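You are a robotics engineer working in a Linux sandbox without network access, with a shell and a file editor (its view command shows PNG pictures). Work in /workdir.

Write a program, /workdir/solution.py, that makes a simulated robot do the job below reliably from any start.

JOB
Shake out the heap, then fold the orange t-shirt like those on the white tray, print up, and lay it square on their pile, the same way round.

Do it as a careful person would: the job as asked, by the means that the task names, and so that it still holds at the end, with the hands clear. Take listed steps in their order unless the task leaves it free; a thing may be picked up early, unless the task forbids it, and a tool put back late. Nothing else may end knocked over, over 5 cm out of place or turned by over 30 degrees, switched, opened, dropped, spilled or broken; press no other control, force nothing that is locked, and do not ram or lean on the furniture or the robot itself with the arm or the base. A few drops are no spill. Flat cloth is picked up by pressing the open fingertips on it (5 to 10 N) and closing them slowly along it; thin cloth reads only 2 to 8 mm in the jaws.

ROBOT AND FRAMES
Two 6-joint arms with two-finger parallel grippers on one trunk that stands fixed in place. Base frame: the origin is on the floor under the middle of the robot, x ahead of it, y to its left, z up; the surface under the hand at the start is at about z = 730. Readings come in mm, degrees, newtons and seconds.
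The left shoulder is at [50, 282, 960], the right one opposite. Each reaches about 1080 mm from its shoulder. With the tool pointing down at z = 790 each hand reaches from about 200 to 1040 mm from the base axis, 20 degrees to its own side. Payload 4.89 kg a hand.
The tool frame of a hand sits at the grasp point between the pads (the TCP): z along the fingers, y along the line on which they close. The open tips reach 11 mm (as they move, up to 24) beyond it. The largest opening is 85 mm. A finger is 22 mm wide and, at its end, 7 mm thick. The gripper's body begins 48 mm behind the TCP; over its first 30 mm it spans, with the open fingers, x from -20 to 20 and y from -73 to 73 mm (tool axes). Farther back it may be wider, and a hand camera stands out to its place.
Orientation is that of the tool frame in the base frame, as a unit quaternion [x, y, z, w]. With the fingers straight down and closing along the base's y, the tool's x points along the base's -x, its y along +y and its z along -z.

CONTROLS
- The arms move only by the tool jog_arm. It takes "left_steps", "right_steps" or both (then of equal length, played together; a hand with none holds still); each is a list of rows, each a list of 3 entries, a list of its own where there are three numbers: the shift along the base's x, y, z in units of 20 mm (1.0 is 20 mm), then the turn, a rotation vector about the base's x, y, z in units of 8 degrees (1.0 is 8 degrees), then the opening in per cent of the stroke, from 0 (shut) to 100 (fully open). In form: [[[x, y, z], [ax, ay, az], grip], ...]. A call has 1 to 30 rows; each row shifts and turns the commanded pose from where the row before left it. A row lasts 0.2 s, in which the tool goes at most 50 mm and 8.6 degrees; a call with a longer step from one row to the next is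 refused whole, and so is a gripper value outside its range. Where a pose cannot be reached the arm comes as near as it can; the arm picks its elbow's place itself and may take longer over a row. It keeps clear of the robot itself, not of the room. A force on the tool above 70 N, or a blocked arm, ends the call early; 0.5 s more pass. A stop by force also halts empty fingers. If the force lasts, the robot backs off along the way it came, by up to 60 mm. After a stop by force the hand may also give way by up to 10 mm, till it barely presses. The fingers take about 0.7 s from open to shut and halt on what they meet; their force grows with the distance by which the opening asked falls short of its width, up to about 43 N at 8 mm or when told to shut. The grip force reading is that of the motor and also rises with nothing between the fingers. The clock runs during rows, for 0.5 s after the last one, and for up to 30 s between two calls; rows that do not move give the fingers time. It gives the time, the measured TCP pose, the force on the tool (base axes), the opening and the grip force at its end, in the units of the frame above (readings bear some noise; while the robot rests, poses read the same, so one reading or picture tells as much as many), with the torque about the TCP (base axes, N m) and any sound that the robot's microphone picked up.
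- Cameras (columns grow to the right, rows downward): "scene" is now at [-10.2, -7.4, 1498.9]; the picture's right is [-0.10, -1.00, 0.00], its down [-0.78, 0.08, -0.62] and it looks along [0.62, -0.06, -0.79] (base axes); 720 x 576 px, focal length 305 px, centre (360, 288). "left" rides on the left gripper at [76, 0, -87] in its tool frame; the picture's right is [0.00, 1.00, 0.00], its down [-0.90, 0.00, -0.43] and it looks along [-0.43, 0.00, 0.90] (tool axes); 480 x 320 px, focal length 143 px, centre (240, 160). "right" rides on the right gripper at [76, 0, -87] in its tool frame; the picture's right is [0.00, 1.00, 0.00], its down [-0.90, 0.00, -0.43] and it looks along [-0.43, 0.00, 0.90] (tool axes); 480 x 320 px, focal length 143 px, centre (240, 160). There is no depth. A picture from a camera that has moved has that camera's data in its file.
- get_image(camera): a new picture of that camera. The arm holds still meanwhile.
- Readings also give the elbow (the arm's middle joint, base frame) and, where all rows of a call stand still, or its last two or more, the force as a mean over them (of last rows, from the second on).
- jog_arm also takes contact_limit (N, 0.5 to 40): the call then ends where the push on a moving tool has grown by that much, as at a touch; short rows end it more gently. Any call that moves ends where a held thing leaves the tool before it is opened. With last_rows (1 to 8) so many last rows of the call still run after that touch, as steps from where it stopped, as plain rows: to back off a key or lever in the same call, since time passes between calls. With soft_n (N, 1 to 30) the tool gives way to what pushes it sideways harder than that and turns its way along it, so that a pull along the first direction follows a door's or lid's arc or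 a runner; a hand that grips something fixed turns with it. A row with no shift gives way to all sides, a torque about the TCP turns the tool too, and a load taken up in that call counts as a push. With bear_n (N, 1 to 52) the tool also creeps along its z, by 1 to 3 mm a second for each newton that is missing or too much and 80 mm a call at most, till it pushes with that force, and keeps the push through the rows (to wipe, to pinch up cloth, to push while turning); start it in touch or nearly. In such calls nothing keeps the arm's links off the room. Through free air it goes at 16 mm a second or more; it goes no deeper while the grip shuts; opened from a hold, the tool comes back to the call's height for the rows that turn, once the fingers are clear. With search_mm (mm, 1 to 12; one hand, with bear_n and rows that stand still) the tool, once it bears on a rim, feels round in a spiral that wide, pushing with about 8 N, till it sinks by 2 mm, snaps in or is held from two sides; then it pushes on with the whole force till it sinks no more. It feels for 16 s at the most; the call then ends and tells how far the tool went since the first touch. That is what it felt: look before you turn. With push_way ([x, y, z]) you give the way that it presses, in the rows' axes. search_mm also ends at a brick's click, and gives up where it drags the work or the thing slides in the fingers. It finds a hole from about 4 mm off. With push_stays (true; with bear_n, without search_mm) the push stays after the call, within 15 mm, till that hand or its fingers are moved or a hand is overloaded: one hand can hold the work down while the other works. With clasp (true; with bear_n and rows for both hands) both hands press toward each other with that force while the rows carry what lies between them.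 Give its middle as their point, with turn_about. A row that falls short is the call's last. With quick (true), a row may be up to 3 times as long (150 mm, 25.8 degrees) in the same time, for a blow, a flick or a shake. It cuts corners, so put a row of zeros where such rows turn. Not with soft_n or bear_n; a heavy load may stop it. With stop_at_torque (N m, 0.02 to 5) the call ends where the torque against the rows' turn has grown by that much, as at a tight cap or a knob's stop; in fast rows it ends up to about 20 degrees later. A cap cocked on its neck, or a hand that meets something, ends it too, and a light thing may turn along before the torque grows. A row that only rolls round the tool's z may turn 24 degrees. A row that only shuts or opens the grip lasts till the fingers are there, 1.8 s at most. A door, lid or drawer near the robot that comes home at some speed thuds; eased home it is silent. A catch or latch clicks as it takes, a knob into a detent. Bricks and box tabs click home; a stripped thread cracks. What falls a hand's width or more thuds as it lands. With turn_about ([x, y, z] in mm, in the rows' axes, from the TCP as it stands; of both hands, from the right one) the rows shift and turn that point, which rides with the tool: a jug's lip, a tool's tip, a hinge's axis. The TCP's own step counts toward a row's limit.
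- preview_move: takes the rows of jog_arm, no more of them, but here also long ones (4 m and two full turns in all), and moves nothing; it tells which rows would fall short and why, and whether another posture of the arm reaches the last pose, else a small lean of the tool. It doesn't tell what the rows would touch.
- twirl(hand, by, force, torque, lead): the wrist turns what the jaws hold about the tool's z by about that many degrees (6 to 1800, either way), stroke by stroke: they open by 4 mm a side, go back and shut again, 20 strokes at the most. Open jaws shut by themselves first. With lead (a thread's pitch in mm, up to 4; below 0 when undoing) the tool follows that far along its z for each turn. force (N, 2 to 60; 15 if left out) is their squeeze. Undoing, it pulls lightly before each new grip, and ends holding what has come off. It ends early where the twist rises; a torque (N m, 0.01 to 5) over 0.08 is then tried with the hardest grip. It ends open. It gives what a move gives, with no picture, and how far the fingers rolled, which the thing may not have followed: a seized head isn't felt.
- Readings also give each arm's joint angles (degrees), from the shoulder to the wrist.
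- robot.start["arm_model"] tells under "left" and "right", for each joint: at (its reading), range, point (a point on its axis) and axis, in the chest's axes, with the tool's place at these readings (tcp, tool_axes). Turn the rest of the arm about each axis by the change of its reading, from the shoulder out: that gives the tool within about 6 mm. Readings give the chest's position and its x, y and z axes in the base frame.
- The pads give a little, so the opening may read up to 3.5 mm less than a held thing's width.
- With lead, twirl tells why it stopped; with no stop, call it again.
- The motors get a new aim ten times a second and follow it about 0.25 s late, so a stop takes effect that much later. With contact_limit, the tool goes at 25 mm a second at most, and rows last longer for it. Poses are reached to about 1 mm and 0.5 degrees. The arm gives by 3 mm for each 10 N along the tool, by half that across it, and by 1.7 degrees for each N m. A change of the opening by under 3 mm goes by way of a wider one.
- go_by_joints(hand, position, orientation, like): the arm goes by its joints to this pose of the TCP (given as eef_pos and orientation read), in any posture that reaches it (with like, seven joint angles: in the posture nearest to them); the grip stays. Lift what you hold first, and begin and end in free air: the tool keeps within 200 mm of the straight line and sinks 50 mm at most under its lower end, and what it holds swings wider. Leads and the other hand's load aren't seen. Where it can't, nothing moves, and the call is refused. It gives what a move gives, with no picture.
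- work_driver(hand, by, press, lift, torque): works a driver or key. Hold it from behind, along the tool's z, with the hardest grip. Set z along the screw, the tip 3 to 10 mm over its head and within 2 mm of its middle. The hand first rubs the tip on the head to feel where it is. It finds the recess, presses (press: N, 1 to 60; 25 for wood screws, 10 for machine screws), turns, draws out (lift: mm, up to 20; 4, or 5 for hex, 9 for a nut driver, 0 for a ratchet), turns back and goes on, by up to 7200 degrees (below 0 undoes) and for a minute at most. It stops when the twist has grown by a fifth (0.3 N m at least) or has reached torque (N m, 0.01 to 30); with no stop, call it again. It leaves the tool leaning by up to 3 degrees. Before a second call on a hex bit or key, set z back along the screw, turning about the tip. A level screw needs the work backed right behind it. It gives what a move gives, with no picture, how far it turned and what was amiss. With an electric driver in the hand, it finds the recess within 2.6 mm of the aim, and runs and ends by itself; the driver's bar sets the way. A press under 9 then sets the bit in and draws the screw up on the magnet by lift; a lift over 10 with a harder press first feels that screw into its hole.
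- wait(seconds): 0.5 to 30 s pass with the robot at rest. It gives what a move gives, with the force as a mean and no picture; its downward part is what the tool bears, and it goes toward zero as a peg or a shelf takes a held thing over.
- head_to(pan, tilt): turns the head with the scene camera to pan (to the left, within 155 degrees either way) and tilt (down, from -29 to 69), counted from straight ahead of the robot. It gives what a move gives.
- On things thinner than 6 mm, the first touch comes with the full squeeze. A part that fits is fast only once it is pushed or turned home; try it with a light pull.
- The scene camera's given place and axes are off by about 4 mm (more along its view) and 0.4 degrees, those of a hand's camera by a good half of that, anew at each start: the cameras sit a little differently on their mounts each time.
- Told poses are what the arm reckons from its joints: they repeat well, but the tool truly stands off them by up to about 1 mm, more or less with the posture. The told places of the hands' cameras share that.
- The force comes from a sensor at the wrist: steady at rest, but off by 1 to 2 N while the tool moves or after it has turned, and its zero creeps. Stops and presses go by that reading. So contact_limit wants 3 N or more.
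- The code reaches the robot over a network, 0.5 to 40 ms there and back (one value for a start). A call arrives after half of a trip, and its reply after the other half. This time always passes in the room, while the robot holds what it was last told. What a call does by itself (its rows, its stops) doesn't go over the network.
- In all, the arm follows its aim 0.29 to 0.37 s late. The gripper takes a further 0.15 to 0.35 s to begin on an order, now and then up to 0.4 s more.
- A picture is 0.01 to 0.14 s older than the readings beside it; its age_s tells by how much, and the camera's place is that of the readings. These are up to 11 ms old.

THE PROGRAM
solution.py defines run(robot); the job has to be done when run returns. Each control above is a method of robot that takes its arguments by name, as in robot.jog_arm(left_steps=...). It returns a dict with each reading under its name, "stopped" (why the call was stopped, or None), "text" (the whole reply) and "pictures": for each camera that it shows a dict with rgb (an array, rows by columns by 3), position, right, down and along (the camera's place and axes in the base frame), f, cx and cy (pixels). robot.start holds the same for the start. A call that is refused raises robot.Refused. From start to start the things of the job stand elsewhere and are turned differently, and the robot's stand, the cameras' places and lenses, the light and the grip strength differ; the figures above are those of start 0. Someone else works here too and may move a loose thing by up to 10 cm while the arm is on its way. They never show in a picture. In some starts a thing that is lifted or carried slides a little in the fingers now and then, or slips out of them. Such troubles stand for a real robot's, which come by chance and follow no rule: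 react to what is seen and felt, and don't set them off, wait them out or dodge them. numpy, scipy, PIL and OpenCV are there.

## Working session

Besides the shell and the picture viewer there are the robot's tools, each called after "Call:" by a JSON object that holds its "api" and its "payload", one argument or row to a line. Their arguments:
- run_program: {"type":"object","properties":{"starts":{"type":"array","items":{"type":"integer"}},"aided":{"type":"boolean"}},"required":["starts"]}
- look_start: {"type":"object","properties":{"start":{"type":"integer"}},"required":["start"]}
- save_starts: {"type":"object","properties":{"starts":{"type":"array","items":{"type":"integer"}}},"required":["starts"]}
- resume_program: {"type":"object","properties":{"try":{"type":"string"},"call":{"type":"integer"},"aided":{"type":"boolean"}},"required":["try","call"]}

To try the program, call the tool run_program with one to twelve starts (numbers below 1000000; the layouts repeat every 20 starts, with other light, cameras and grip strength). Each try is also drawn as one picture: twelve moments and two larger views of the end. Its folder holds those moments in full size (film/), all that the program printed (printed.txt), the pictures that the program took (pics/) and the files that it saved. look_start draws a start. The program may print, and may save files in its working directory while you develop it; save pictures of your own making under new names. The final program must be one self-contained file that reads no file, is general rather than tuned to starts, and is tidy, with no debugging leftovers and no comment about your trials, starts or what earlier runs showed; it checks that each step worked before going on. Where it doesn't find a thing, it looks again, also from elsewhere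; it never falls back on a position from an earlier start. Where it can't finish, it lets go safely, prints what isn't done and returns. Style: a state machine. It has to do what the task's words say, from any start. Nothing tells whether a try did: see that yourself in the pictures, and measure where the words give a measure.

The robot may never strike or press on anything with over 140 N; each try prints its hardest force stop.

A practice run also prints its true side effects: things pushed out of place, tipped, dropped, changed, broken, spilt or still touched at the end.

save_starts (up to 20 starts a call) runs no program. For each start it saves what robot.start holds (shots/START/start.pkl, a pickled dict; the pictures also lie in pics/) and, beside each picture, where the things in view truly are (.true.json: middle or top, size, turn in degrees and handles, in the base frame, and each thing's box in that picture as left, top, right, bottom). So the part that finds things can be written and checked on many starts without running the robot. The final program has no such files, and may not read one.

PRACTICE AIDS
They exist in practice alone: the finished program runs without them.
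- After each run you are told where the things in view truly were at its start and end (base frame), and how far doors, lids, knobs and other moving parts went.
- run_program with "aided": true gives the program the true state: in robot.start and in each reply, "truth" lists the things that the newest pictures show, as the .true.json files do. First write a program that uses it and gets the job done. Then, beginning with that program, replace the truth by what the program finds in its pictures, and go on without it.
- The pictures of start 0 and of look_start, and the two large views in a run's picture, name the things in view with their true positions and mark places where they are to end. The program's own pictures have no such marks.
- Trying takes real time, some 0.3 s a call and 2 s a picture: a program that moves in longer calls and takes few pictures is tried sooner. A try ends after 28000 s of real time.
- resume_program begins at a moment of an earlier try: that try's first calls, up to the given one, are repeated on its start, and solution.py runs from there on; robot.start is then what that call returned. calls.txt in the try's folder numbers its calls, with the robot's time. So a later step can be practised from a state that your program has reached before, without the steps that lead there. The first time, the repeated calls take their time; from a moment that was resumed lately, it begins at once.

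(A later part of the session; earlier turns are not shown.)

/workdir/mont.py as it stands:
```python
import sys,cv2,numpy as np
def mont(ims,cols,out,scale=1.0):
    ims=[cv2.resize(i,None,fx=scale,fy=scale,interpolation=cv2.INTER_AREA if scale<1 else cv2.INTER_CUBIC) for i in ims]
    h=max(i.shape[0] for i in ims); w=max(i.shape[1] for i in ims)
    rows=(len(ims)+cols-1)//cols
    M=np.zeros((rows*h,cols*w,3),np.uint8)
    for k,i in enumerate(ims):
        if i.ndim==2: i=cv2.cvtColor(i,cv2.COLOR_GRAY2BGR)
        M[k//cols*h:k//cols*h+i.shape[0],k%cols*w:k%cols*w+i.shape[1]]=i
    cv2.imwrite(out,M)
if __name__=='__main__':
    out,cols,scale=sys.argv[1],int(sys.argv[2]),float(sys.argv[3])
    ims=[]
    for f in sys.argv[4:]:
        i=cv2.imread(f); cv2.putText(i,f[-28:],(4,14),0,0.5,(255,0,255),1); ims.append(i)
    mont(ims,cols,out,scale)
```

Call:
{"api": "run_program", "payload": {
  "starts": [0,1,2,3,4,5,6,7,8,9,10,11],
  "aided": true
}}

```text
start 0: the program ran to its end; ended at 177 s after 106 calls; force stops 0; side effects: none; picture: runs/009_start0/film.png
truly, at the start (base frame, mm): orange club t-shirt middle [556.0, 0.0, 765.0], its own corners (two of the hem, then the upper outer ends) [[637.0, -5.0, 732.0], [561.0, -23.0, 731.0], [539.0, 98.0, 731.0], [617.0, -73.0, 733.0]], the middle of its top edge [465.0, 53.0, 731.0], 17% lying open; folded orange t-shirt middle [419.0, -359.0, 786.0], turned -120.0 degrees; folded orange t-shirt middle [418.0, -362.0, 765.0], turned -118.0 degrees; folded orange t-shirt middle [426.0, -360.0, 744.0], turned -121.0 degrees; white shirt tray middle [422.0, -364.0, 735.0], turned -120.0 degrees; gray shirt tote middle [783.0, -435.0, 772.0], turned 97.0 degrees
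truly, at the end (base frame, mm): orange club t-shirt middle [559.0, 189.0, 735.0], its own corners (two of the hem, then the upper outer ends) [[362.0, 402.0, 732.0], [637.0, 449.0, 732.0], [838.0, 154.0, 743.0], [354.0, -1.0, 741.0]], the middle of its top edge [615.0, -16.0, 732.0], 90% lying open; folded orange t-shirt middle [419.0, -359.0, 786.0], turned -120.0 degrees; folded orange t-shirt middle [418.0, -362.0, 765.0], turned -118.0 degrees; folded orange t-shirt middle [426.0, -360.0, 744.0], turned -121.0 degrees; white shirt tray middle [422.0, -364.0, 735.0], turned -120.0 degrees

start 1: the program ran to its end; ended at 180 s after 106 calls; force stops 0; side effects: none; picture: runs/009_start1/film.png
truly, at the start (base frame, mm): orange club t-shirt middle [556.0, 0.0, 765.0], its own corners (two of the hem, then the upper outer ends) [[637.0, -5.0, 732.0], [561.0, -23.0, 731.0], [539.0, 98.0, 731.0], [617.0, -73.0, 733.0]], the middle of its top edge [465.0, 53.0, 731.0], 17% lying open; gray shirt tote middle [794.0, -455.0, 772.0], turned 70.0 degrees; folded orange t-shirt middle [359.0, -380.0, 786.0], turned -89.0 degrees; folded orange t-shirt middle [365.0, -385.0, 765.0], turned -88.0 degrees; folded orange t-shirt middle [367.0, -381.0, 744.0], turned -91.0 degrees
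truly, at the end (base frame, mm): orange club t-shirt middle [598.0, 187.0, 736.0], its own corners (two of the hem, then the upper outer ends) [[816.0, 18.0, 732.0], [590.0, -24.0, 737.0], [319.0, 181.0, 743.0], [790.0, 372.0, 745.0]], the middle of its top edge [518.0, 373.0, 732.0], 85% lying open; folded orange t-shirt middle [359.0, -380.0, 786.0], turned -89.0 degrees; folded orange t-shirt middle [365.0, -385.0, 765.0], turned -88.0 degrees; folded orange t-shirt middle [367.0, -381.0, 744.0], turned -91.0 degrees; white shirt tray middle [364.0, -383.0, 735.0], turned -90.0 degrees

start 2: the program ran to its end; ended at 184 s after 109 calls; force stops 0; side effects: none; picture: runs/009_start2/film.png
truly, at the start (base frame, mm): orange club t-shirt middle [656.0, 0.0, 765.0], its own corners (two of the hem, then the upper outer ends) [[737.0, -5.0, 732.0], [661.0, -23.0, 731.0], [639.0, 98.0, 731.0], [717.0, -73.0, 733.0]], the middle of its top edge [565.0, 53.0, 731.0], 17% lying open; folded orange t-shirt middle [517.0, -320.0, 786.0], turned -114.0 degrees; folded orange t-shirt middle [516.0, -327.0, 765.0], turned -112.0 degrees; folded orange t-shirt middle [524.0, -322.0, 744.0], turned -115.0 degrees; white shirt tray middle [520.0, -325.0, 735.0], turned -114.0 degrees
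truly, at the end (base frame, mm): orange club t-shirt middle [611.0, 178.0, 736.0], its own corners (two of the hem, then the upper outer ends) [[808.0, 19.0, 732.0], [619.0, 0.0, 732.0], [315.0, 173.0, 733.0], [796.0, 364.0, 750.0]], the middle of its top edge [527.0, 368.0, 732.0], 83% lying open; folded orange t-shirt middle [517.0, -320.0, 786.0], turned -114.0 degrees; folded orange t-shirt middle [516.0, -327.0, 765.0], turned -112.0 degrees; folded orange t-shirt middle [524.0, -322.0, 744.0], turned -115.0 degrees; white shirt tray middle [520.0, -325.0, 735.0], turned -114.0 degrees

start 3: the program ran to its end; ended at 199 s after 118 calls; force stops 0; side effects: none; picture: runs/009_start3/film.png
truly, at the start (base frame, mm): orange club t-shirt middle [556.0, -50.0, 765.0], its own corners (two of the hem, then the upper outer ends) [[637.0, -55.0, 732.0], [561.0, -73.0, 731.0], [539.0, 48.0, 731.0], [617.0, -123.0, 733.0]], the middle of its top edge [465.0, 3.0, 731.0], 17% lying open; folded orange t-shirt middle [404.0, -320.0, 786.0], turned -75.0 degrees; folded orange t-shirt middle [410.0, -321.0, 765.0], turned -73.0 degrees; folded orange t-shirt middle [414.0, -313.0, 744.0], turned -76.0 degrees; gray shirt tote middle [831.0, -478.0, 772.0], turned 96.0 degrees; white shirt tray middle [409.0, -322.0, 735.0], turned -75.0 degrees
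truly, at the end (base frame, mm): orange club t-shirt middle [610.0, 184.0, 739.0], its own corners (two of the hem, then the upper outer ends) [[772.0, 48.0, 755.0], [607.0, 47.0, 734.0], [356.0, 128.0, 737.0], [796.0, 360.0, 744.0]], the middle of its top edge [526.0, 354.0, 732.0], 69% lying open; folded orange t-shirt middle [404.0, -320.0, 786.0], turned -75.0 degrees; folded orange t-shirt middle [410.0, -321.0, 765.0], turned -73.0 degrees; folded orange t-shirt middle [414.0, -313.0, 744.0], turned -76.0 degrees; white shirt tray middle [409.0, -322.0, 735.0], turned -75.0 degrees

start 4: the program ran to its end; ended at 280 s after 153 calls; force stops 0; side effects: none; picture: runs/009_start4/film.png
truly, at the start (base frame, mm): orange club t-shirt middle [574.0, 20.0, 765.0], its own corners (two of the hem, then the upper outer ends) [[493.0, 25.0, 732.0], [569.0, 43.0, 731.0], [591.0, -78.0, 731.0], [513.0, 93.0, 733.0]], the middle of its top edge [665.0, -33.0, 731.0], 17% lying open; folded orange t-shirt middle [421.0, -310.0, 786.0], turned -71.0 degrees; folded orange t-shirt middle [427.0, -314.0, 765.0], turned -70.0 degrees; folded orange t-shirt middle [431.0, -304.0, 744.0], turned -73.0 degrees; white shirt tray middle [426.0, -311.0, 735.0], turned -71.0 degrees; gray shirt tote middle [820.0, -487.0, 772.0], turned 91.0 degrees
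truly, at the end (base frame, mm): orange club t-shirt middle [419.0, -323.0, 806.0], its own corners (two of the hem, then the upper outer ends) [[540.0, -213.0, 809.0], [565.0, -392.0, 741.0], [451.0, -355.0, 801.0], [435.0, -377.0, 821.0]], the middle of its top edge [487.0, -279.0, 802.0], 31% lying open; folded orange t-shirt middle [419.0, -311.0, 786.0], turned -71.0 degrees; folded orange t-shirt middle [427.0, -314.0, 765.0], turned -70.0 degrees; folded orange t-shirt middle [430.0, -305.0, 744.0], turned -73.0 degrees; white shirt tray middle [427.0, -312.0, 735.0], turned -71.0 degrees

start 5: the program ran to its end; ended at 180 s after 104 calls; force stops 0; side effects: none; picture: runs/009_start5/film.png
truly, at the start (base frame, mm): orange club t-shirt middle [574.0, 20.0, 765.0], its own corners (two of the hem, then the upper outer ends) [[493.0, 25.0, 732.0], [569.0, 43.0, 731.0], [591.0, -78.0, 731.0], [513.0, 93.0, 733.0]], the middle of its top edge [665.0, -33.0, 731.0], 17% lying open; folded orange t-shirt middle [376.0, -357.0, 786.0], turned -100.0 degrees; folded orange t-shirt middle [377.0, -371.0, 765.0], turned -99.0 degrees; folded orange t-shirt middle [384.0, -367.0, 744.0], turned -102.0 degrees; white shirt tray middle [380.0, -361.0, 735.0], turned -100.0 degrees
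truly, at the end (base frame, mm): orange club t-shirt middle [596.0, 173.0, 735.0], its own corners (two of the hem, then the upper outer ends) [[808.0, 15.0, 731.0], [566.0, -52.0, 732.0], [312.0, 159.0, 739.0], [788.0, 370.0, 746.0]], the middle of its top edge [510.0, 353.0, 732.0], 87% lying open; folded orange t-shirt middle [376.0, -357.0, 786.0], turned -100.0 degrees; folded orange t-shirt middle [377.0, -371.0, 765.0], turned -99.0 degrees; folded orange t-shirt middle [384.0, -367.0, 744.0], turned -102.0 degrees; white shirt tray middle [380.0, -361.0, 735.0], turned -100.0 degrees

start 6: the program ran to its end; ended at 294 s after 165 calls; force stops 0; side effects: none; picture: runs/009_start6/film.png
truly, at the start (base frame, mm): orange club t-shirt middle [574.0, 20.0, 765.0], its own corners (two of the hem, then the upper outer ends) [[493.0, 25.0, 732.0], [569.0, 43.0, 731.0], [591.0, -78.0, 731.0], [513.0, 93.0, 733.0]], the middle of its top edge [665.0, -33.0, 731.0], 17% lying open; folded orange t-shirt middle [378.0, -304.0, 786.0], turned -82.0 degrees; folded orange t-shirt middle [385.0, -305.0, 765.0], turned -81.0 degrees; folded orange t-shirt middle [390.0, -299.0, 744.0], turned -84.0 degrees; white shirt tray middle [383.0, -307.0, 735.0], turned -83.0 degrees; gray shirt tote middle [806.0, -444.0, 772.0], turned 84.0 degrees
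truly, at the end (base frame, mm): orange club t-shirt middle [368.0, -300.0, 806.0], its own corners (two of the hem, then the upper outer ends) [[499.0, -221.0, 792.0], [485.0, -428.0, 738.0], [389.0, -363.0, 803.0], [391.0, -324.0, 815.0]], the middle of its top edge [464.0, -273.0, 804.0], 32% lying open; folded orange t-shirt middle [373.0, -305.0, 786.0], turned -82.0 degrees; folded orange t-shirt middle [381.0, -305.0, 765.0], turned -81.0 degrees; folded orange t-shirt middle [386.0, -298.0, 744.0], turned -83.0 degrees; white shirt tray middle [383.0, -307.0, 735.0], turned -83.0 degrees

start 7: the program ran to its end; ended at 180 s after 105 calls; force stops 0; side effects: none; picture: runs/009_start7/film.png
truly, at the start (base frame, mm): orange club t-shirt middle [674.0, -80.0, 765.0], its own corners (two of the hem, then the upper outer ends) [[593.0, -75.0, 732.0], [669.0, -57.0, 731.0], [691.0, -178.0, 731.0], [613.0, -7.0, 733.0]], the middle of its top edge [765.0, -133.0, 731.0], 17% lying open; folded orange t-shirt middle [490.0, -389.0, 786.0], turned -70.0 degrees; folded orange t-shirt middle [496.0, -394.0, 765.0], turned -69.0 degrees; folded orange t-shirt middle [500.0, -384.0, 744.0], turned -71.0 degrees; white shirt tray middle [495.0, -390.0, 735.0], turned -70.0 degrees; gray shirt tote middle [883.0, -555.0, 772.0], turned 76.0 degrees
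truly, at the end (base frame, mm): orange club t-shirt middle [619.0, 151.0, 735.0], its own corners (two of the hem, then the upper outer ends) [[827.0, 47.0, 733.0], [580.0, -40.0, 731.0], [342.0, 138.0, 745.0], [804.0, 363.0, 736.0]], the middle of its top edge [527.0, 339.0, 732.0], 87% lying open; folded orange t-shirt middle [490.0, -389.0, 786.0], turned -70.0 degrees; folded orange t-shirt middle [496.0, -394.0, 765.0], turned -69.0 degrees; folded orange t-shirt middle [500.0, -384.0, 744.0], turned -71.0 degrees; white shirt tray middle [495.0, -390.0, 735.0], turned -70.0 degrees

start 8: the program ran to its end; ended at 178 s after 105 calls; force stops 0; side effects: none; picture: runs/009_start8/film.png
truly, at the start (base frame, mm): orange club t-shirt middle [556.0, 0.0, 765.0], its own corners (two of the hem, then the upper outer ends) [[637.0, -4.0, 732.0], [561.0, -23.0, 731.0], [539.0, 98.0, 731.0], [617.0, -73.0, 733.0]], the middle of its top edge [465.0, 53.0, 731.0], 17% lying open; gray shirt tote middle [793.0, -467.0, 772.0], turned 76.0 degrees; folded orange t-shirt middle [386.0, -367.0, 786.0], turned -73.0 degrees; folded orange t-shirt middle [392.0, -369.0, 765.0], turned -72.0 degrees; folded orange t-shirt middle [396.0, -359.0, 744.0], turned -75.0 degrees; white shirt tray middle [391.0, -368.0, 735.0], turned -73.0 degrees
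truly, at the end (base frame, mm): orange club t-shirt middle [622.0, 152.0, 736.0], its own corners (two of the hem, then the upper outer ends) [[780.0, 53.0, 747.0], [569.0, -17.0, 740.0], [346.0, 107.0, 738.0], [785.0, 354.0, 743.0]], the middle of its top edge [517.0, 326.0, 732.0], 78% lying open; folded orange t-shirt middle [386.0, -367.0, 786.0], turned -73.0 degrees; folded orange t-shirt middle [392.0, -369.0, 765.0], turned -72.0 degrees; folded orange t-shirt middle [396.0, -359.0, 744.0], turned -75.0 degrees; white shirt tray middle [391.0, -368.0, 735.0], turned -73.0 degrees

start 9: the program ran to its end; ended at 200 s after 117 calls; force stops 0; side effects: none; picture: runs/009_start9/film.png
truly, at the start (base frame, mm): orange club t-shirt middle [574.0, 20.0, 765.0], its own corners (two of the hem, then the upper outer ends) [[493.0, 25.0, 732.0], [569.0, 43.0, 731.0], [591.0, -78.0, 731.0], [513.0, 93.0, 733.0]], the middle of its top edge [665.0, -33.0, 731.0], 17% lying open; folded orange t-shirt middle [372.0, -366.0, 786.0], turned -84.0 degrees; folded orange t-shirt middle [378.0, -367.0, 765.0], turned -82.0 degrees; folded orange t-shirt middle [384.0, -362.0, 744.0], turned -85.0 degrees; white shirt tray middle [377.0, -369.0, 735.0], turned -84.0 degrees; gray shirt tote middle [822.0, -393.0, 772.0], turned 98.0 degrees
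truly, at the end (base frame, mm): orange club t-shirt middle [607.0, 164.0, 735.0], its own corners (two of the hem, then the upper outer ends) [[824.0, -4.0, 751.0], [587.0, -19.0, 732.0], [322.0, 149.0, 741.0], [786.0, 371.0, 748.0]], the middle of its top edge [516.0, 349.0, 732.0], 87% lying open; folded orange t-shirt middle [372.0, -366.0, 786.0], turned -84.0 degrees; folded orange t-shirt middle [378.0, -367.0, 765.0], turned -82.0 degrees; folded orange t-shirt middle [384.0, -362.0, 744.0], turned -85.0 degrees; white shirt tray middle [377.0, -369.0, 735.0], turned -84.0 degrees

start 10: the program ran to its end; ended at 186 s after 106 calls; force stops 0; side effects: none; picture: runs/009_start10/film.png
truly, at the start (base frame, mm): orange club t-shirt middle [574.0, 20.0, 765.0], its own corners (two of the hem, then the upper outer ends) [[493.0, 25.0, 732.0], [569.0, 43.0, 731.0], [591.0, -78.0, 731.0], [513.0, 93.0, 733.0]], the middle of its top edge [665.0, -33.0, 731.0], 17% lying open; folded orange t-shirt middle [398.0, -358.0, 786.0], turned -107.0 degrees; folded orange t-shirt middle [399.0, -371.0, 765.0], turned -105.0 degrees; folded orange t-shirt middle [406.0, -364.0, 744.0], turned -108.0 degrees; white shirt tray middle [402.0, -362.0, 735.0], turned -107.0 degrees
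truly, at the end (base frame, mm): orange club t-shirt middle [608.0, 156.0, 737.0], its own corners (two of the hem, then the upper outer ends) [[823.0, 57.0, 732.0], [563.0, 5.0, 732.0], [336.0, 150.0, 738.0], [795.0, 366.0, 745.0]], the middle of its top edge [521.0, 325.0, 732.0], 81% lying open; folded orange t-shirt middle [398.0, -358.0, 786.0], turned -107.0 degrees; folded orange t-shirt middle [399.0, -371.0, 765.0], turned -105.0 degrees; folded orange t-shirt middle [406.0, -364.0, 744.0], turned -108.0 degrees; white shirt tray middle [402.0, -362.0, 735.0], turned -107.0 degrees

start 11: the program ran to its end; ended at 182 s after 109 calls; force stops 0; side effects: none; picture: runs/009_start11/film.png
truly, at the start (base frame, mm): orange club t-shirt middle [556.0, 0.0, 765.0], its own corners (two of the hem, then the upper outer ends) [[637.0, -5.0, 732.0], [561.0, -23.0, 731.0], [539.0, 98.0, 731.0], [617.0, -73.0, 733.0]], the middle of its top edge [465.0, 53.0, 731.0], 17% lying open; folded orange t-shirt middle [416.0, -327.0, 786.0], turned -110.0 degrees; folded orange t-shirt middle [416.0, -337.0, 765.0], turned -109.0 degrees; folded orange t-shirt middle [423.0, -331.0, 744.0], turned -112.0 degrees; white shirt tray middle [420.0, -332.0, 735.0], turned -111.0 degrees
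truly, at the end (base frame, mm): orange club t-shirt middle [622.0, 146.0, 735.0], its own corners (two of the hem, then the upper outer ends) [[771.0, 35.0, 747.0], [565.0, -68.0, 734.0], [337.0, 141.0, 737.0], [805.0, 360.0, 742.0]], the middle of its top edge [528.0, 336.0, 732.0], 86% lying open; folded orange t-shirt middle [416.0, -327.0, 786.0], turned -110.0 degrees; folded orange t-shirt middle [416.0, -337.0, 765.0], turned -109.0 degrees; folded orange t-shirt middle [423.0, -331.0, 744.0], turned -112.0 degrees; white shirt tray middle [420.0, -332.0, 735.0], turned -111.0 degrees
```

```bash
cd /workdir; cat mz.py; python3 mz.py 009 inspect 0.9 7 0,1,2,3,4,5; cp v/a.png v/b.png; python3 mz.py 009 inspect 0.9 7 6,7,8,9,10,11
```

```text
"""mz.py RUN PATTERN [scale] [maxcols] [starts]: one row per start"""
import sys,glob,cv2,numpy as np,re
from mont import mont
run,pat=sys.argv[1],sys.argv[2]; sc=float(sys.argv[3]) if len(sys.argv)>3 else 1; mc=int(sys.argv[4]) if len(sys.argv)>4 else 7
dirs=sorted(glob.glob(f'runs/{run}_start*'),key=lambda d:int(d.split('start')[1]))
if len(sys.argv)>5: dirs=[d for d in dirs if d.split('start')[1] in sys.argv[5].split(',')]
rows=[]
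for d in dirs:
    fs=sorted([f for f in glob.glob(d+'/d*.png') if re.search(pat,f.split('/')[-1])],key=lambda f:int(re.findall(r'/d(\d+)_',f)[0]))
    ims=[]
    for f in fs:
        i=cv2.imread(f)
        if 'scene' in f:
            h,w=i.shape[:2]; i=i[max(h//2-270,0):h//2+130,w//2-290:w//2+130]; i=cv2.resize(i,(304,272),interpolation=cv2.INTER_AREA)
        cv2.putText(i,d.split('start')[1]+':'+f.split('/')[-1][:-4],(3,i.shape[0]-5),0,0.42,(255,0,255),1); ims.append(i)
    if ims: rows.append(ims[:mc] if mc>0 else ims[mc:])
n=max(map(len,rows)); flat=[]
for r in rows: flat+=r+[np.zeros((2,2,3),np.uint8)]*(n-len(r))
mont(flat,n,'v/a.png',sc)
```

View /workdir/v/b.png

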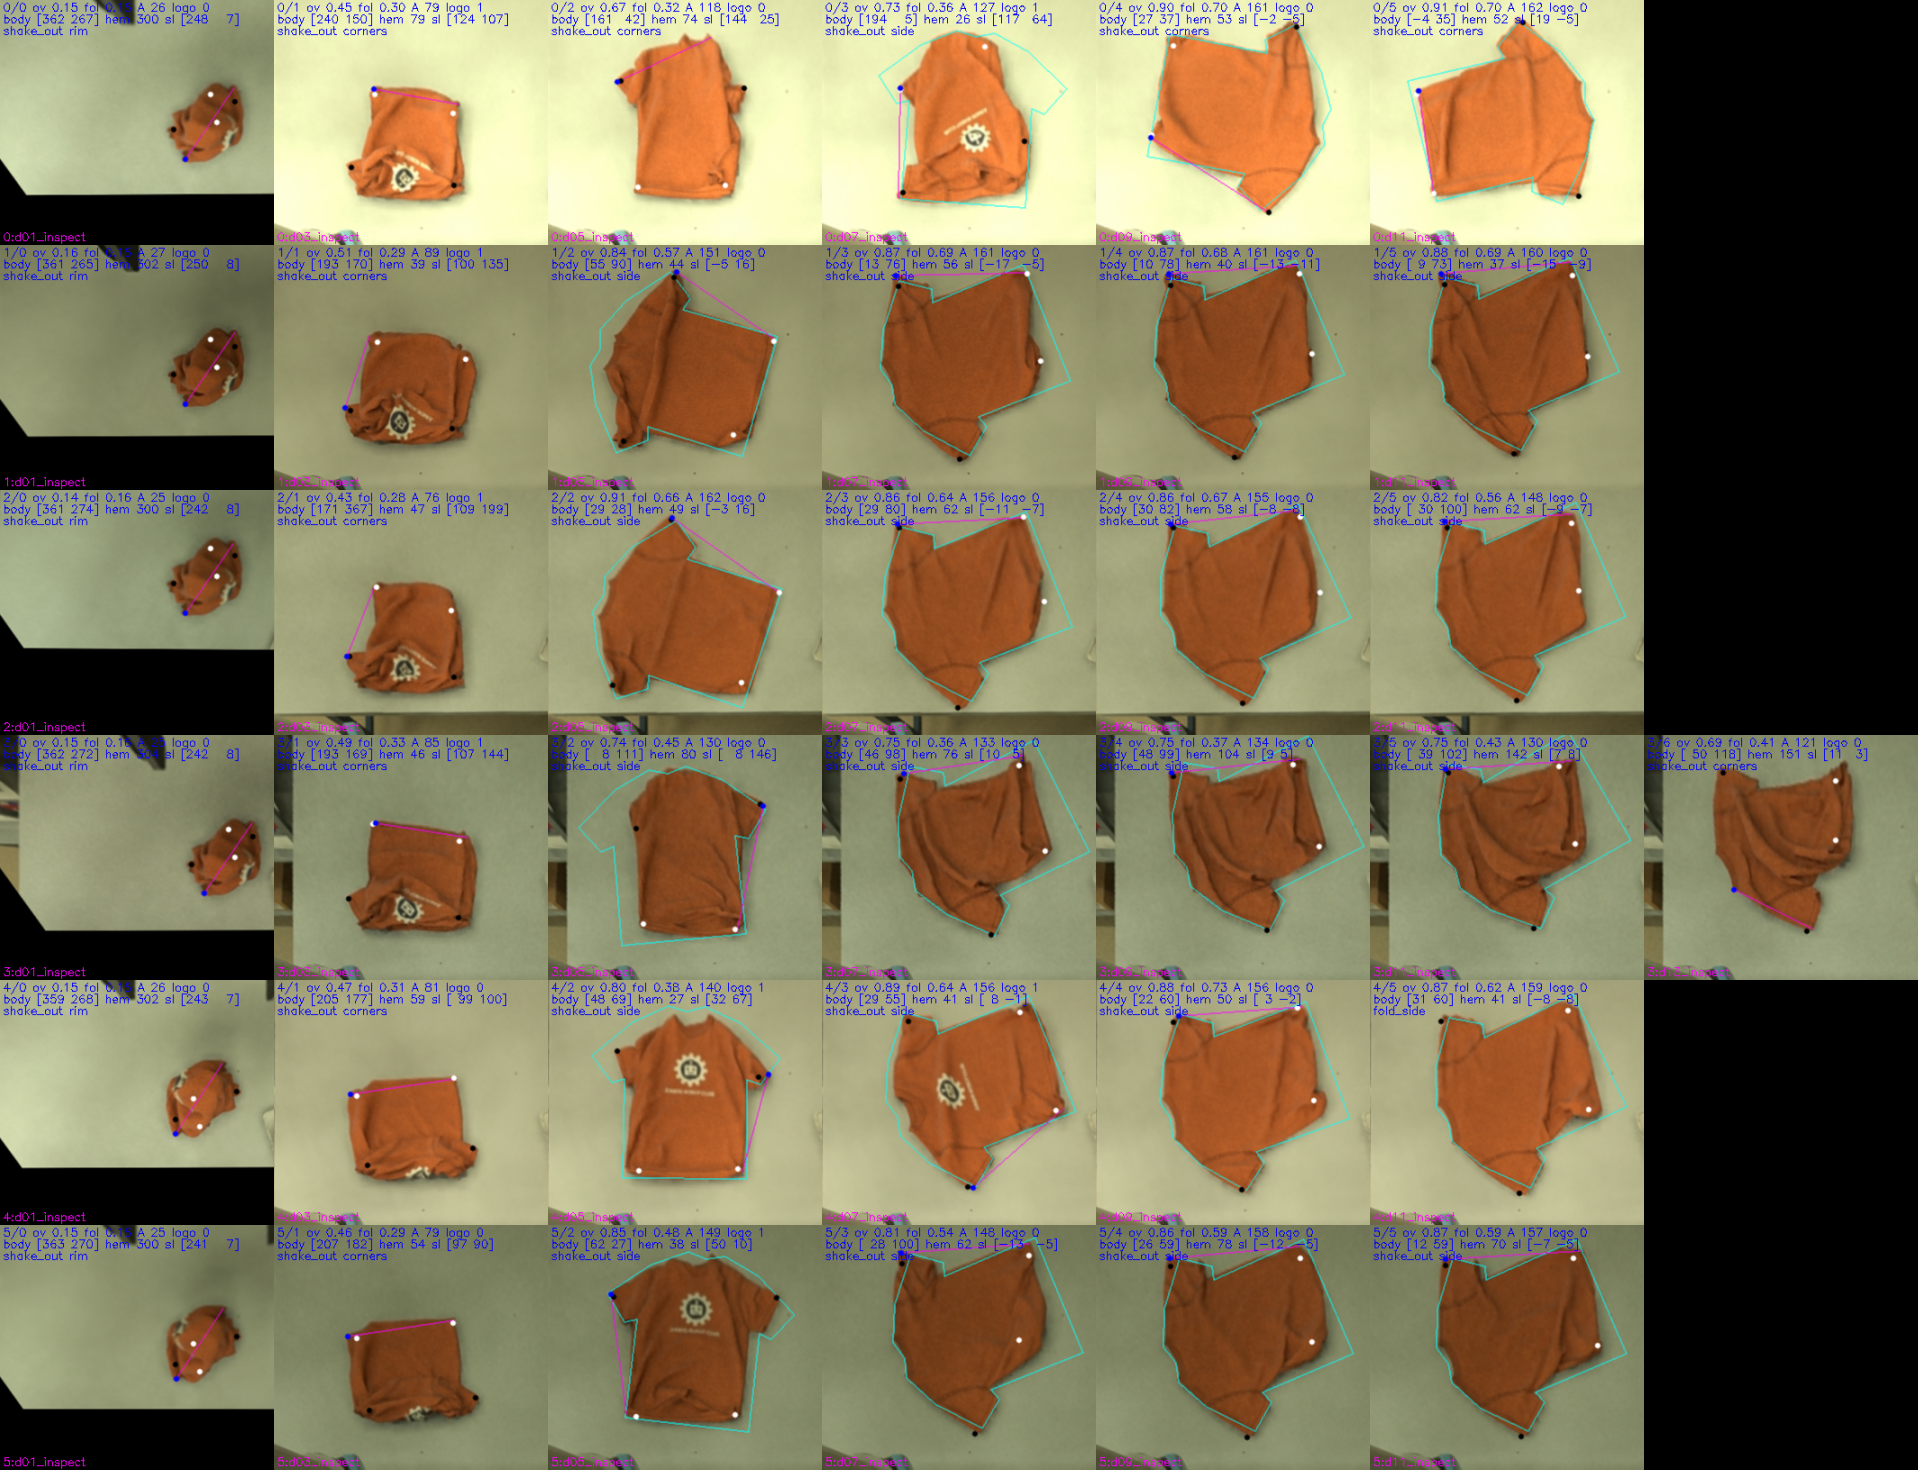

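View /workdir/v/a.png

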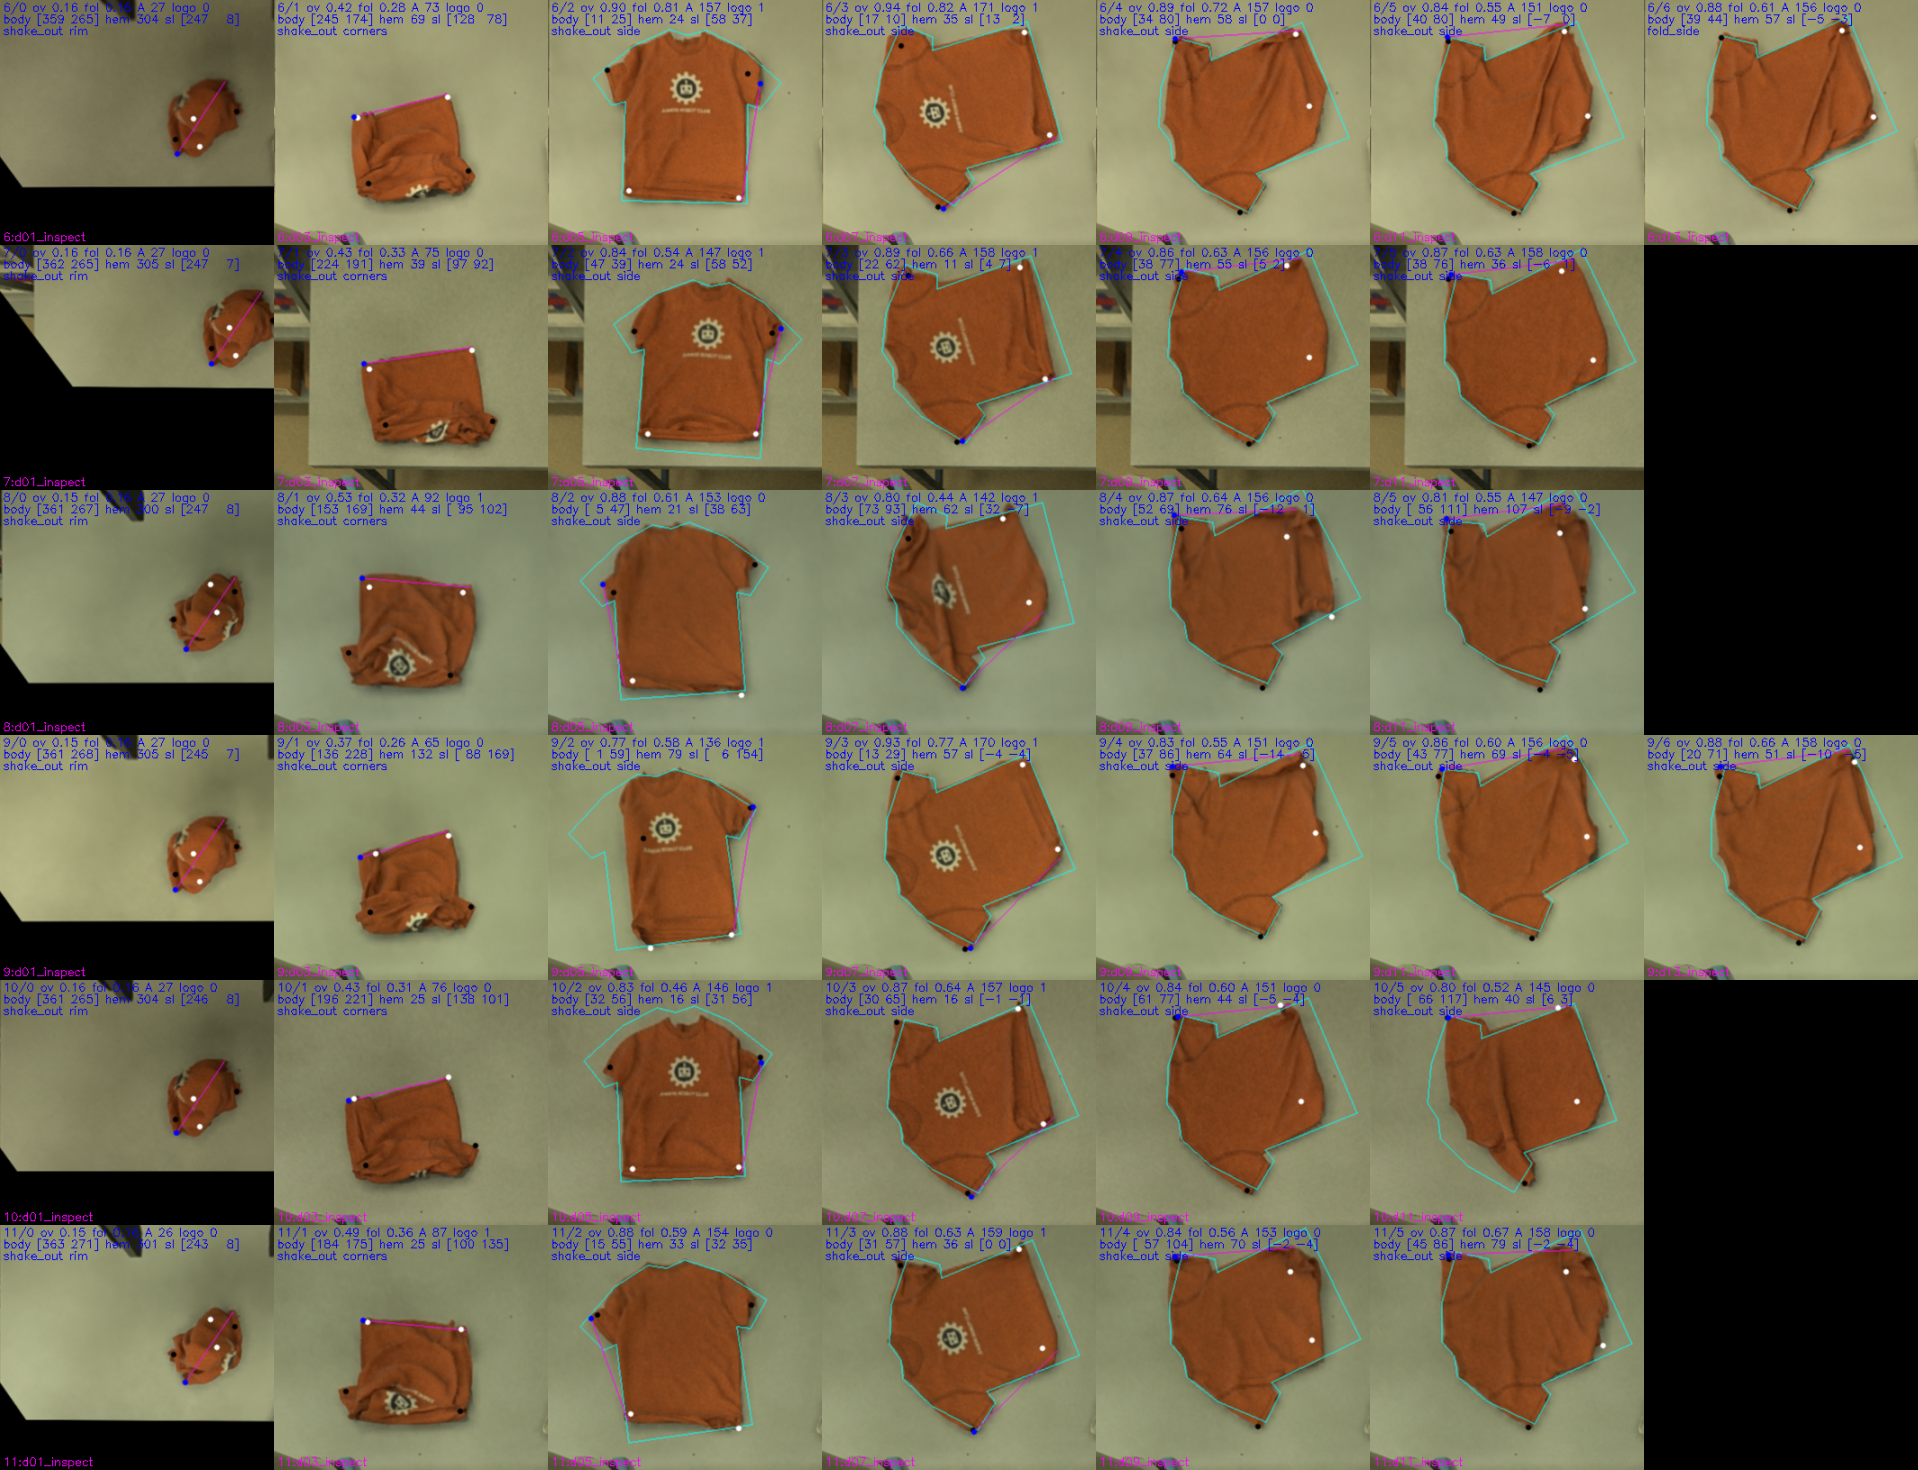

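```bash
cd /workdir; python3 mz.py 009 "folded|final|profile|carry" 0.8 7 4,6; grep -h -A0 "pic\|FOLDED\|PILE\|STATE" runs/009_start4/log.txt | tail -32 | cut -c1-420
```

```text
03:40:22 t=189.8 #107   pic left {'own_corners': [[814.0, 29.0, 732.0], [541.0, -27.0, 732.0], [308.0, 165.0, 733.0], [784.0, 383.0, 746.0]], 'neck': [508.0, 366.0, 732.0], 'lies_open': 0.87, 'top_z': 766.0, 'centre': [597.0, 177.0, 736.0], 'corners': [[374.0, 268.0, 735.0], [538.0, -59.0, 735.0], [823.0, 14.0, 738.0], [784.0, 383.0, 746.0]]}
03:40:23 t=189.8 #108   pic right {'own_corners': [[814.0, 29.0, 732.0], [541.0, -27.0, 732.0], [308.0, 165.0, 733.0], [784.0, 383.0, 746.0]], 'neck': [508.0, 366.0, 732.0], 'lies_open': 0.87, 'top_z': 766.0, 'centre': [597.0, 177.0, 736.0], 'corners': [[374.0, 268.0, 735.0], [538.0, -59.0, 735.0], [823.0, 14.0, 738.0], [784.0, 383.0, 746.0]]}
--
03:41:57 t=204.7 #116   pic left {'own_corners': [[767.0, -15.0, 737.0], [541.0, -27.0, 732.0], [308.0, 165.0, 734.0], [494.0, 248.0, 749.0]], 'neck': [509.0, 366.0, 732.0], 'lies_open': 0.64, 'top_z': 771.0, 'centre': [564.0, 159.0, 737.0], 'corners': [[308.0, 165.0, 734.0], [538.0, -59.0, 734.0], [767.0, -15.0, 737.0], [588.0, 395.0, 735.0]]}
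03:41:57 t=204.7 #116 FOLDED 4 size [249.6, 423.8] out 35 fill 0.88 [559.5, 159.5] 293.28091079542105
03:41:57 t=204.7 #116 STATE fold_side
--
03:42:00 t=207.8 #118   pic left {'own_corners': [[767.0, -15.0, 737.0], [541.0, -27.0, 732.0], [308.0, 165.0, 734.0], [494.0, 248.0, 749.0]], 'neck': [509.0, 366.0, 732.0], 'lies_open': 0.64, 'top_z': 771.0, 'centre': [564.0, 159.0, 737.0], 'corners': [[308.0, 165.0, 734.0], [538.0, -59.0, 734.0], [767.0, -15.0, 737.0], [588.0, 395.0, 735.0]]}
03:42:01 t=207.8 #119   pic right {'own_corners': [[767.0, -15.0, 737.0], [541.0, -27.0, 732.0], [308.0, 165.0, 734.0], [494.0, 248.0, 749.0]], 'neck': [509.0, 366.0, 732.0], 'lies_open': 0.64, 'top_z': 771.0, 'centre': [564.0, 159.0, 737.0], 'corners': [[308.0, 165.0, 734.0], [538.0, -59.0, 734.0], [767.0, -15.0, 737.0], [588.0, 395.0, 735.0]]}
--
03:43:48 t=221.1 #125 STATE fold_half
--
03:43:56 t=225.1 #127   pic left {'own_corners': [[766.0, -15.0, 737.0], [575.0, -18.0, 741.0], [583.0, 284.0, 754.0], [500.0, 252.0, 747.0]], 'neck': [509.0, 366.0, 732.0], 'lies_open': 0.45, 'top_z': 776.0, 'centre': [590.0, 172.0, 740.0], 'corners': [[425.0, 317.0, 743.0], [575.0, -32.0, 747.0], [766.0, -15.0, 737.0], [588.0, 395.0, 736.0]]}
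03:43:56 t=225.1 #127 FOLDED 4 size [183.2, 433.6] out 29 fill 0.94 [590.2, 170.4] 293.28091079542105
--
03:45:56 t=240.8 #133 STATE stack
--
03:46:00 t=244.2 #135   pic right {'own_corners': [[775.0, -18.0, 736.0], [572.0, -24.0, 737.0], [599.0, 55.0, 737.0], [581.0, 54.0, 753.0]], 'neck': [666.0, -1.0, 745.0], 'lies_open': 0.24, 'top_z': 775.0, 'centre': [631.0, 75.0, 747.0], 'corners': [[512.0, 122.0, 748.0], [583.0, -42.0, 735.0], [775.0, -18.0, 736.0], [682.0, 198.0, 753.0]]}
--
03:46:02 t=246.6 #137   pic right {'own_corners': [[775.0, -18.0, 736.0], [572.0, -24.0, 737.0], [599.0, 55.0, 737.0], [581.0, 54.0, 753.0]], 'neck': [666.0, -1.0, 745.0], 'lies_open': 0.24, 'top_z': 775.0, 'centre': [631.0, 75.0, 747.0], 'corners': [[512.0, 122.0, 748.0], [583.0, -42.0, 735.0], [775.0, -18.0, 736.0], [682.0, 198.0, 753.0]]}
03:46:02 t=246.6 #137 PILE [424.5, -310.8] -160.8 [202.7, 220.6] 792.0 out 6
--
03:46:06 t=249.7 #139   pic left {'own_corners': [[775.0, -18.0, 736.0], [572.0, -24.0, 737.0], [599.0, 55.0, 737.0], [581.0, 54.0, 753.0]], 'neck': [666.0, -1.0, 745.0], 'lies_open': 0.24, 'top_z': 775.0, 'centre': [631.0, 75.0, 747.0], 'corners': [[512.0, 122.0, 748.0], [583.0, -42.0, 735.0], [775.0, -18.0, 736.0], [682.0, 198.0, 753.0]]}
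03:46:06 t=249.7 #139 FOLDED 4 size [183.6, 224.7] out 11 fill 0.77 [637.2, 53.6] 471.78091079542105
--
03:47:52 t=263.0 #145   pic scene {'own_corners': [[569.0, -203.0, 811.0], [604.0, -393.0, 825.0], [547.0, -319.0, 932.0], [600.0, -320.0, 975.0]], 'neck': [581.0, -251.0, 891.0], 'lies_open': 0.1, 'top_z': 1083.0, 'centre': [561.0, -271.0, 966.0], 'corners': [[511.0, -187.0, 957.0], [595.0, -393.0, 828.0], [646.0, -361.0, 919.0], [573.0, -164.0, 908.0]]}
--
03:49:21 t=269.6 #147 STATE finish
--
03:49:24 t=272.3 #149   pic left {'own_corners': [[540.0, -213.0, 809.0], [565.0, -392.0, 741.0], [451.0, -355.0, 801.0], [435.0, -377.0, 821.0]], 'neck': [487.0, -279.0, 802.0], 'lies_open': 0.31, 'top_z': 832.0, 'centre': [419.0, -323.0, 806.0], 'corners': [[282.0, -263.0, 818.0], [359.0, -430.0, 816.0], [575.0, -405.0, 747.0], [528.0, -188.0, 775.0]]}
--
03:49:29 t=276.8 #152   pic right {'own_corners': [[540.0, -213.0, 809.0], [565.0, -392.0, 741.0], [451.0, -355.0, 801.0], [435.0, -377.0, 821.0]], 'neck': [487.0, -279.0, 802.0], 'lies_open': 0.31, 'top_z': 832.0, 'centre': [419.0, -323.0, 806.0], 'corners': [[282.0, -263.0, 818.0], [359.0, -430.0, 816.0], [575.0, -405.0, 747.0], [528.0, -188.0, 775.0]]}
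```

View /workdir/v/a.png

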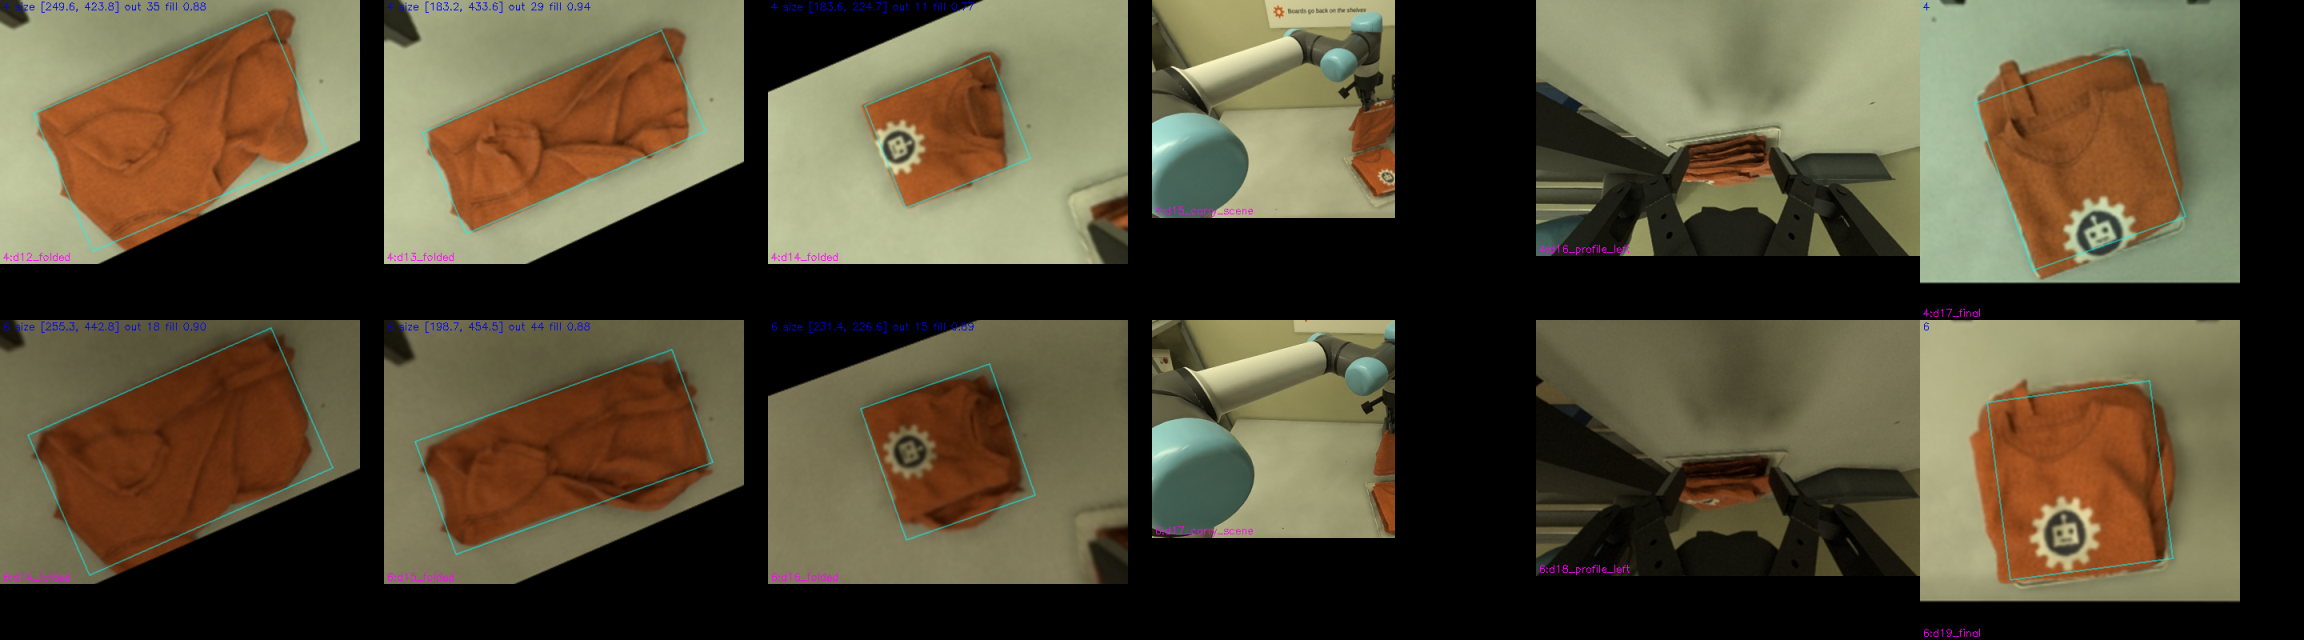

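```bash
cd /workdir; cat mont.py; python3 - <<'E'
import cv2,glob
from mont import mont
fs=['runs/009_start4/d12_folded.png','runs/009_start4/d13_folded.png','runs/009_start4/d14_folded.png','runs/009_start4/d17_final.png','runs/009_start6/d14_folded.png','runs/009_start6/d15_folded.png','runs/009_start6/d16_folded.png','runs/009_start6/d19_final.png']
import numpy as np
ims=[np.clip(cv2.imread(f).astype(float)*1.3,0,255).astype(np.uint8) for f in fs]
mont(ims,4,'v/b.png',1.1)
E
python3 mz.py 009 "hang" 1.0 6 1,6,7,9
```

```text
import sys,cv2,numpy as np
def mont(ims,cols,out,scale=1.0):
    ims=[cv2.resize(i,None,fx=scale,fy=scale,interpolation=cv2.INTER_AREA if scale<1 else cv2.INTER_CUBIC) for i in ims]
    h=max(i.shape[0] for i in ims); w=max(i.shape[1] for i in ims)
    rows=(len(ims)+cols-1)//cols
    M=np.zeros((rows*h,cols*w,3),np.uint8)
    for k,i in enumerate(ims):
        if i.ndim==2: i=cv2.cvtColor(i,cv2.COLOR_GRAY2BGR)
        M[k//cols*h:k//cols*h+i.shape[0],k%cols*w:k%cols*w+i.shape[1]]=i
    cv2.imwrite(out,M)
if __name__=='__main__':
    out,cols,scale=sys.argv[1],int(sys.argv[2]),float(sys.argv[3])
    ims=[]
    for f in sys.argv[4:]:
        i=cv2.imread(f); cv2.putText(i,f[-28:],(4,14),0,0.5,(255,0,255),1); ims.append(i)
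    mont(ims,cols,out,scale)
```

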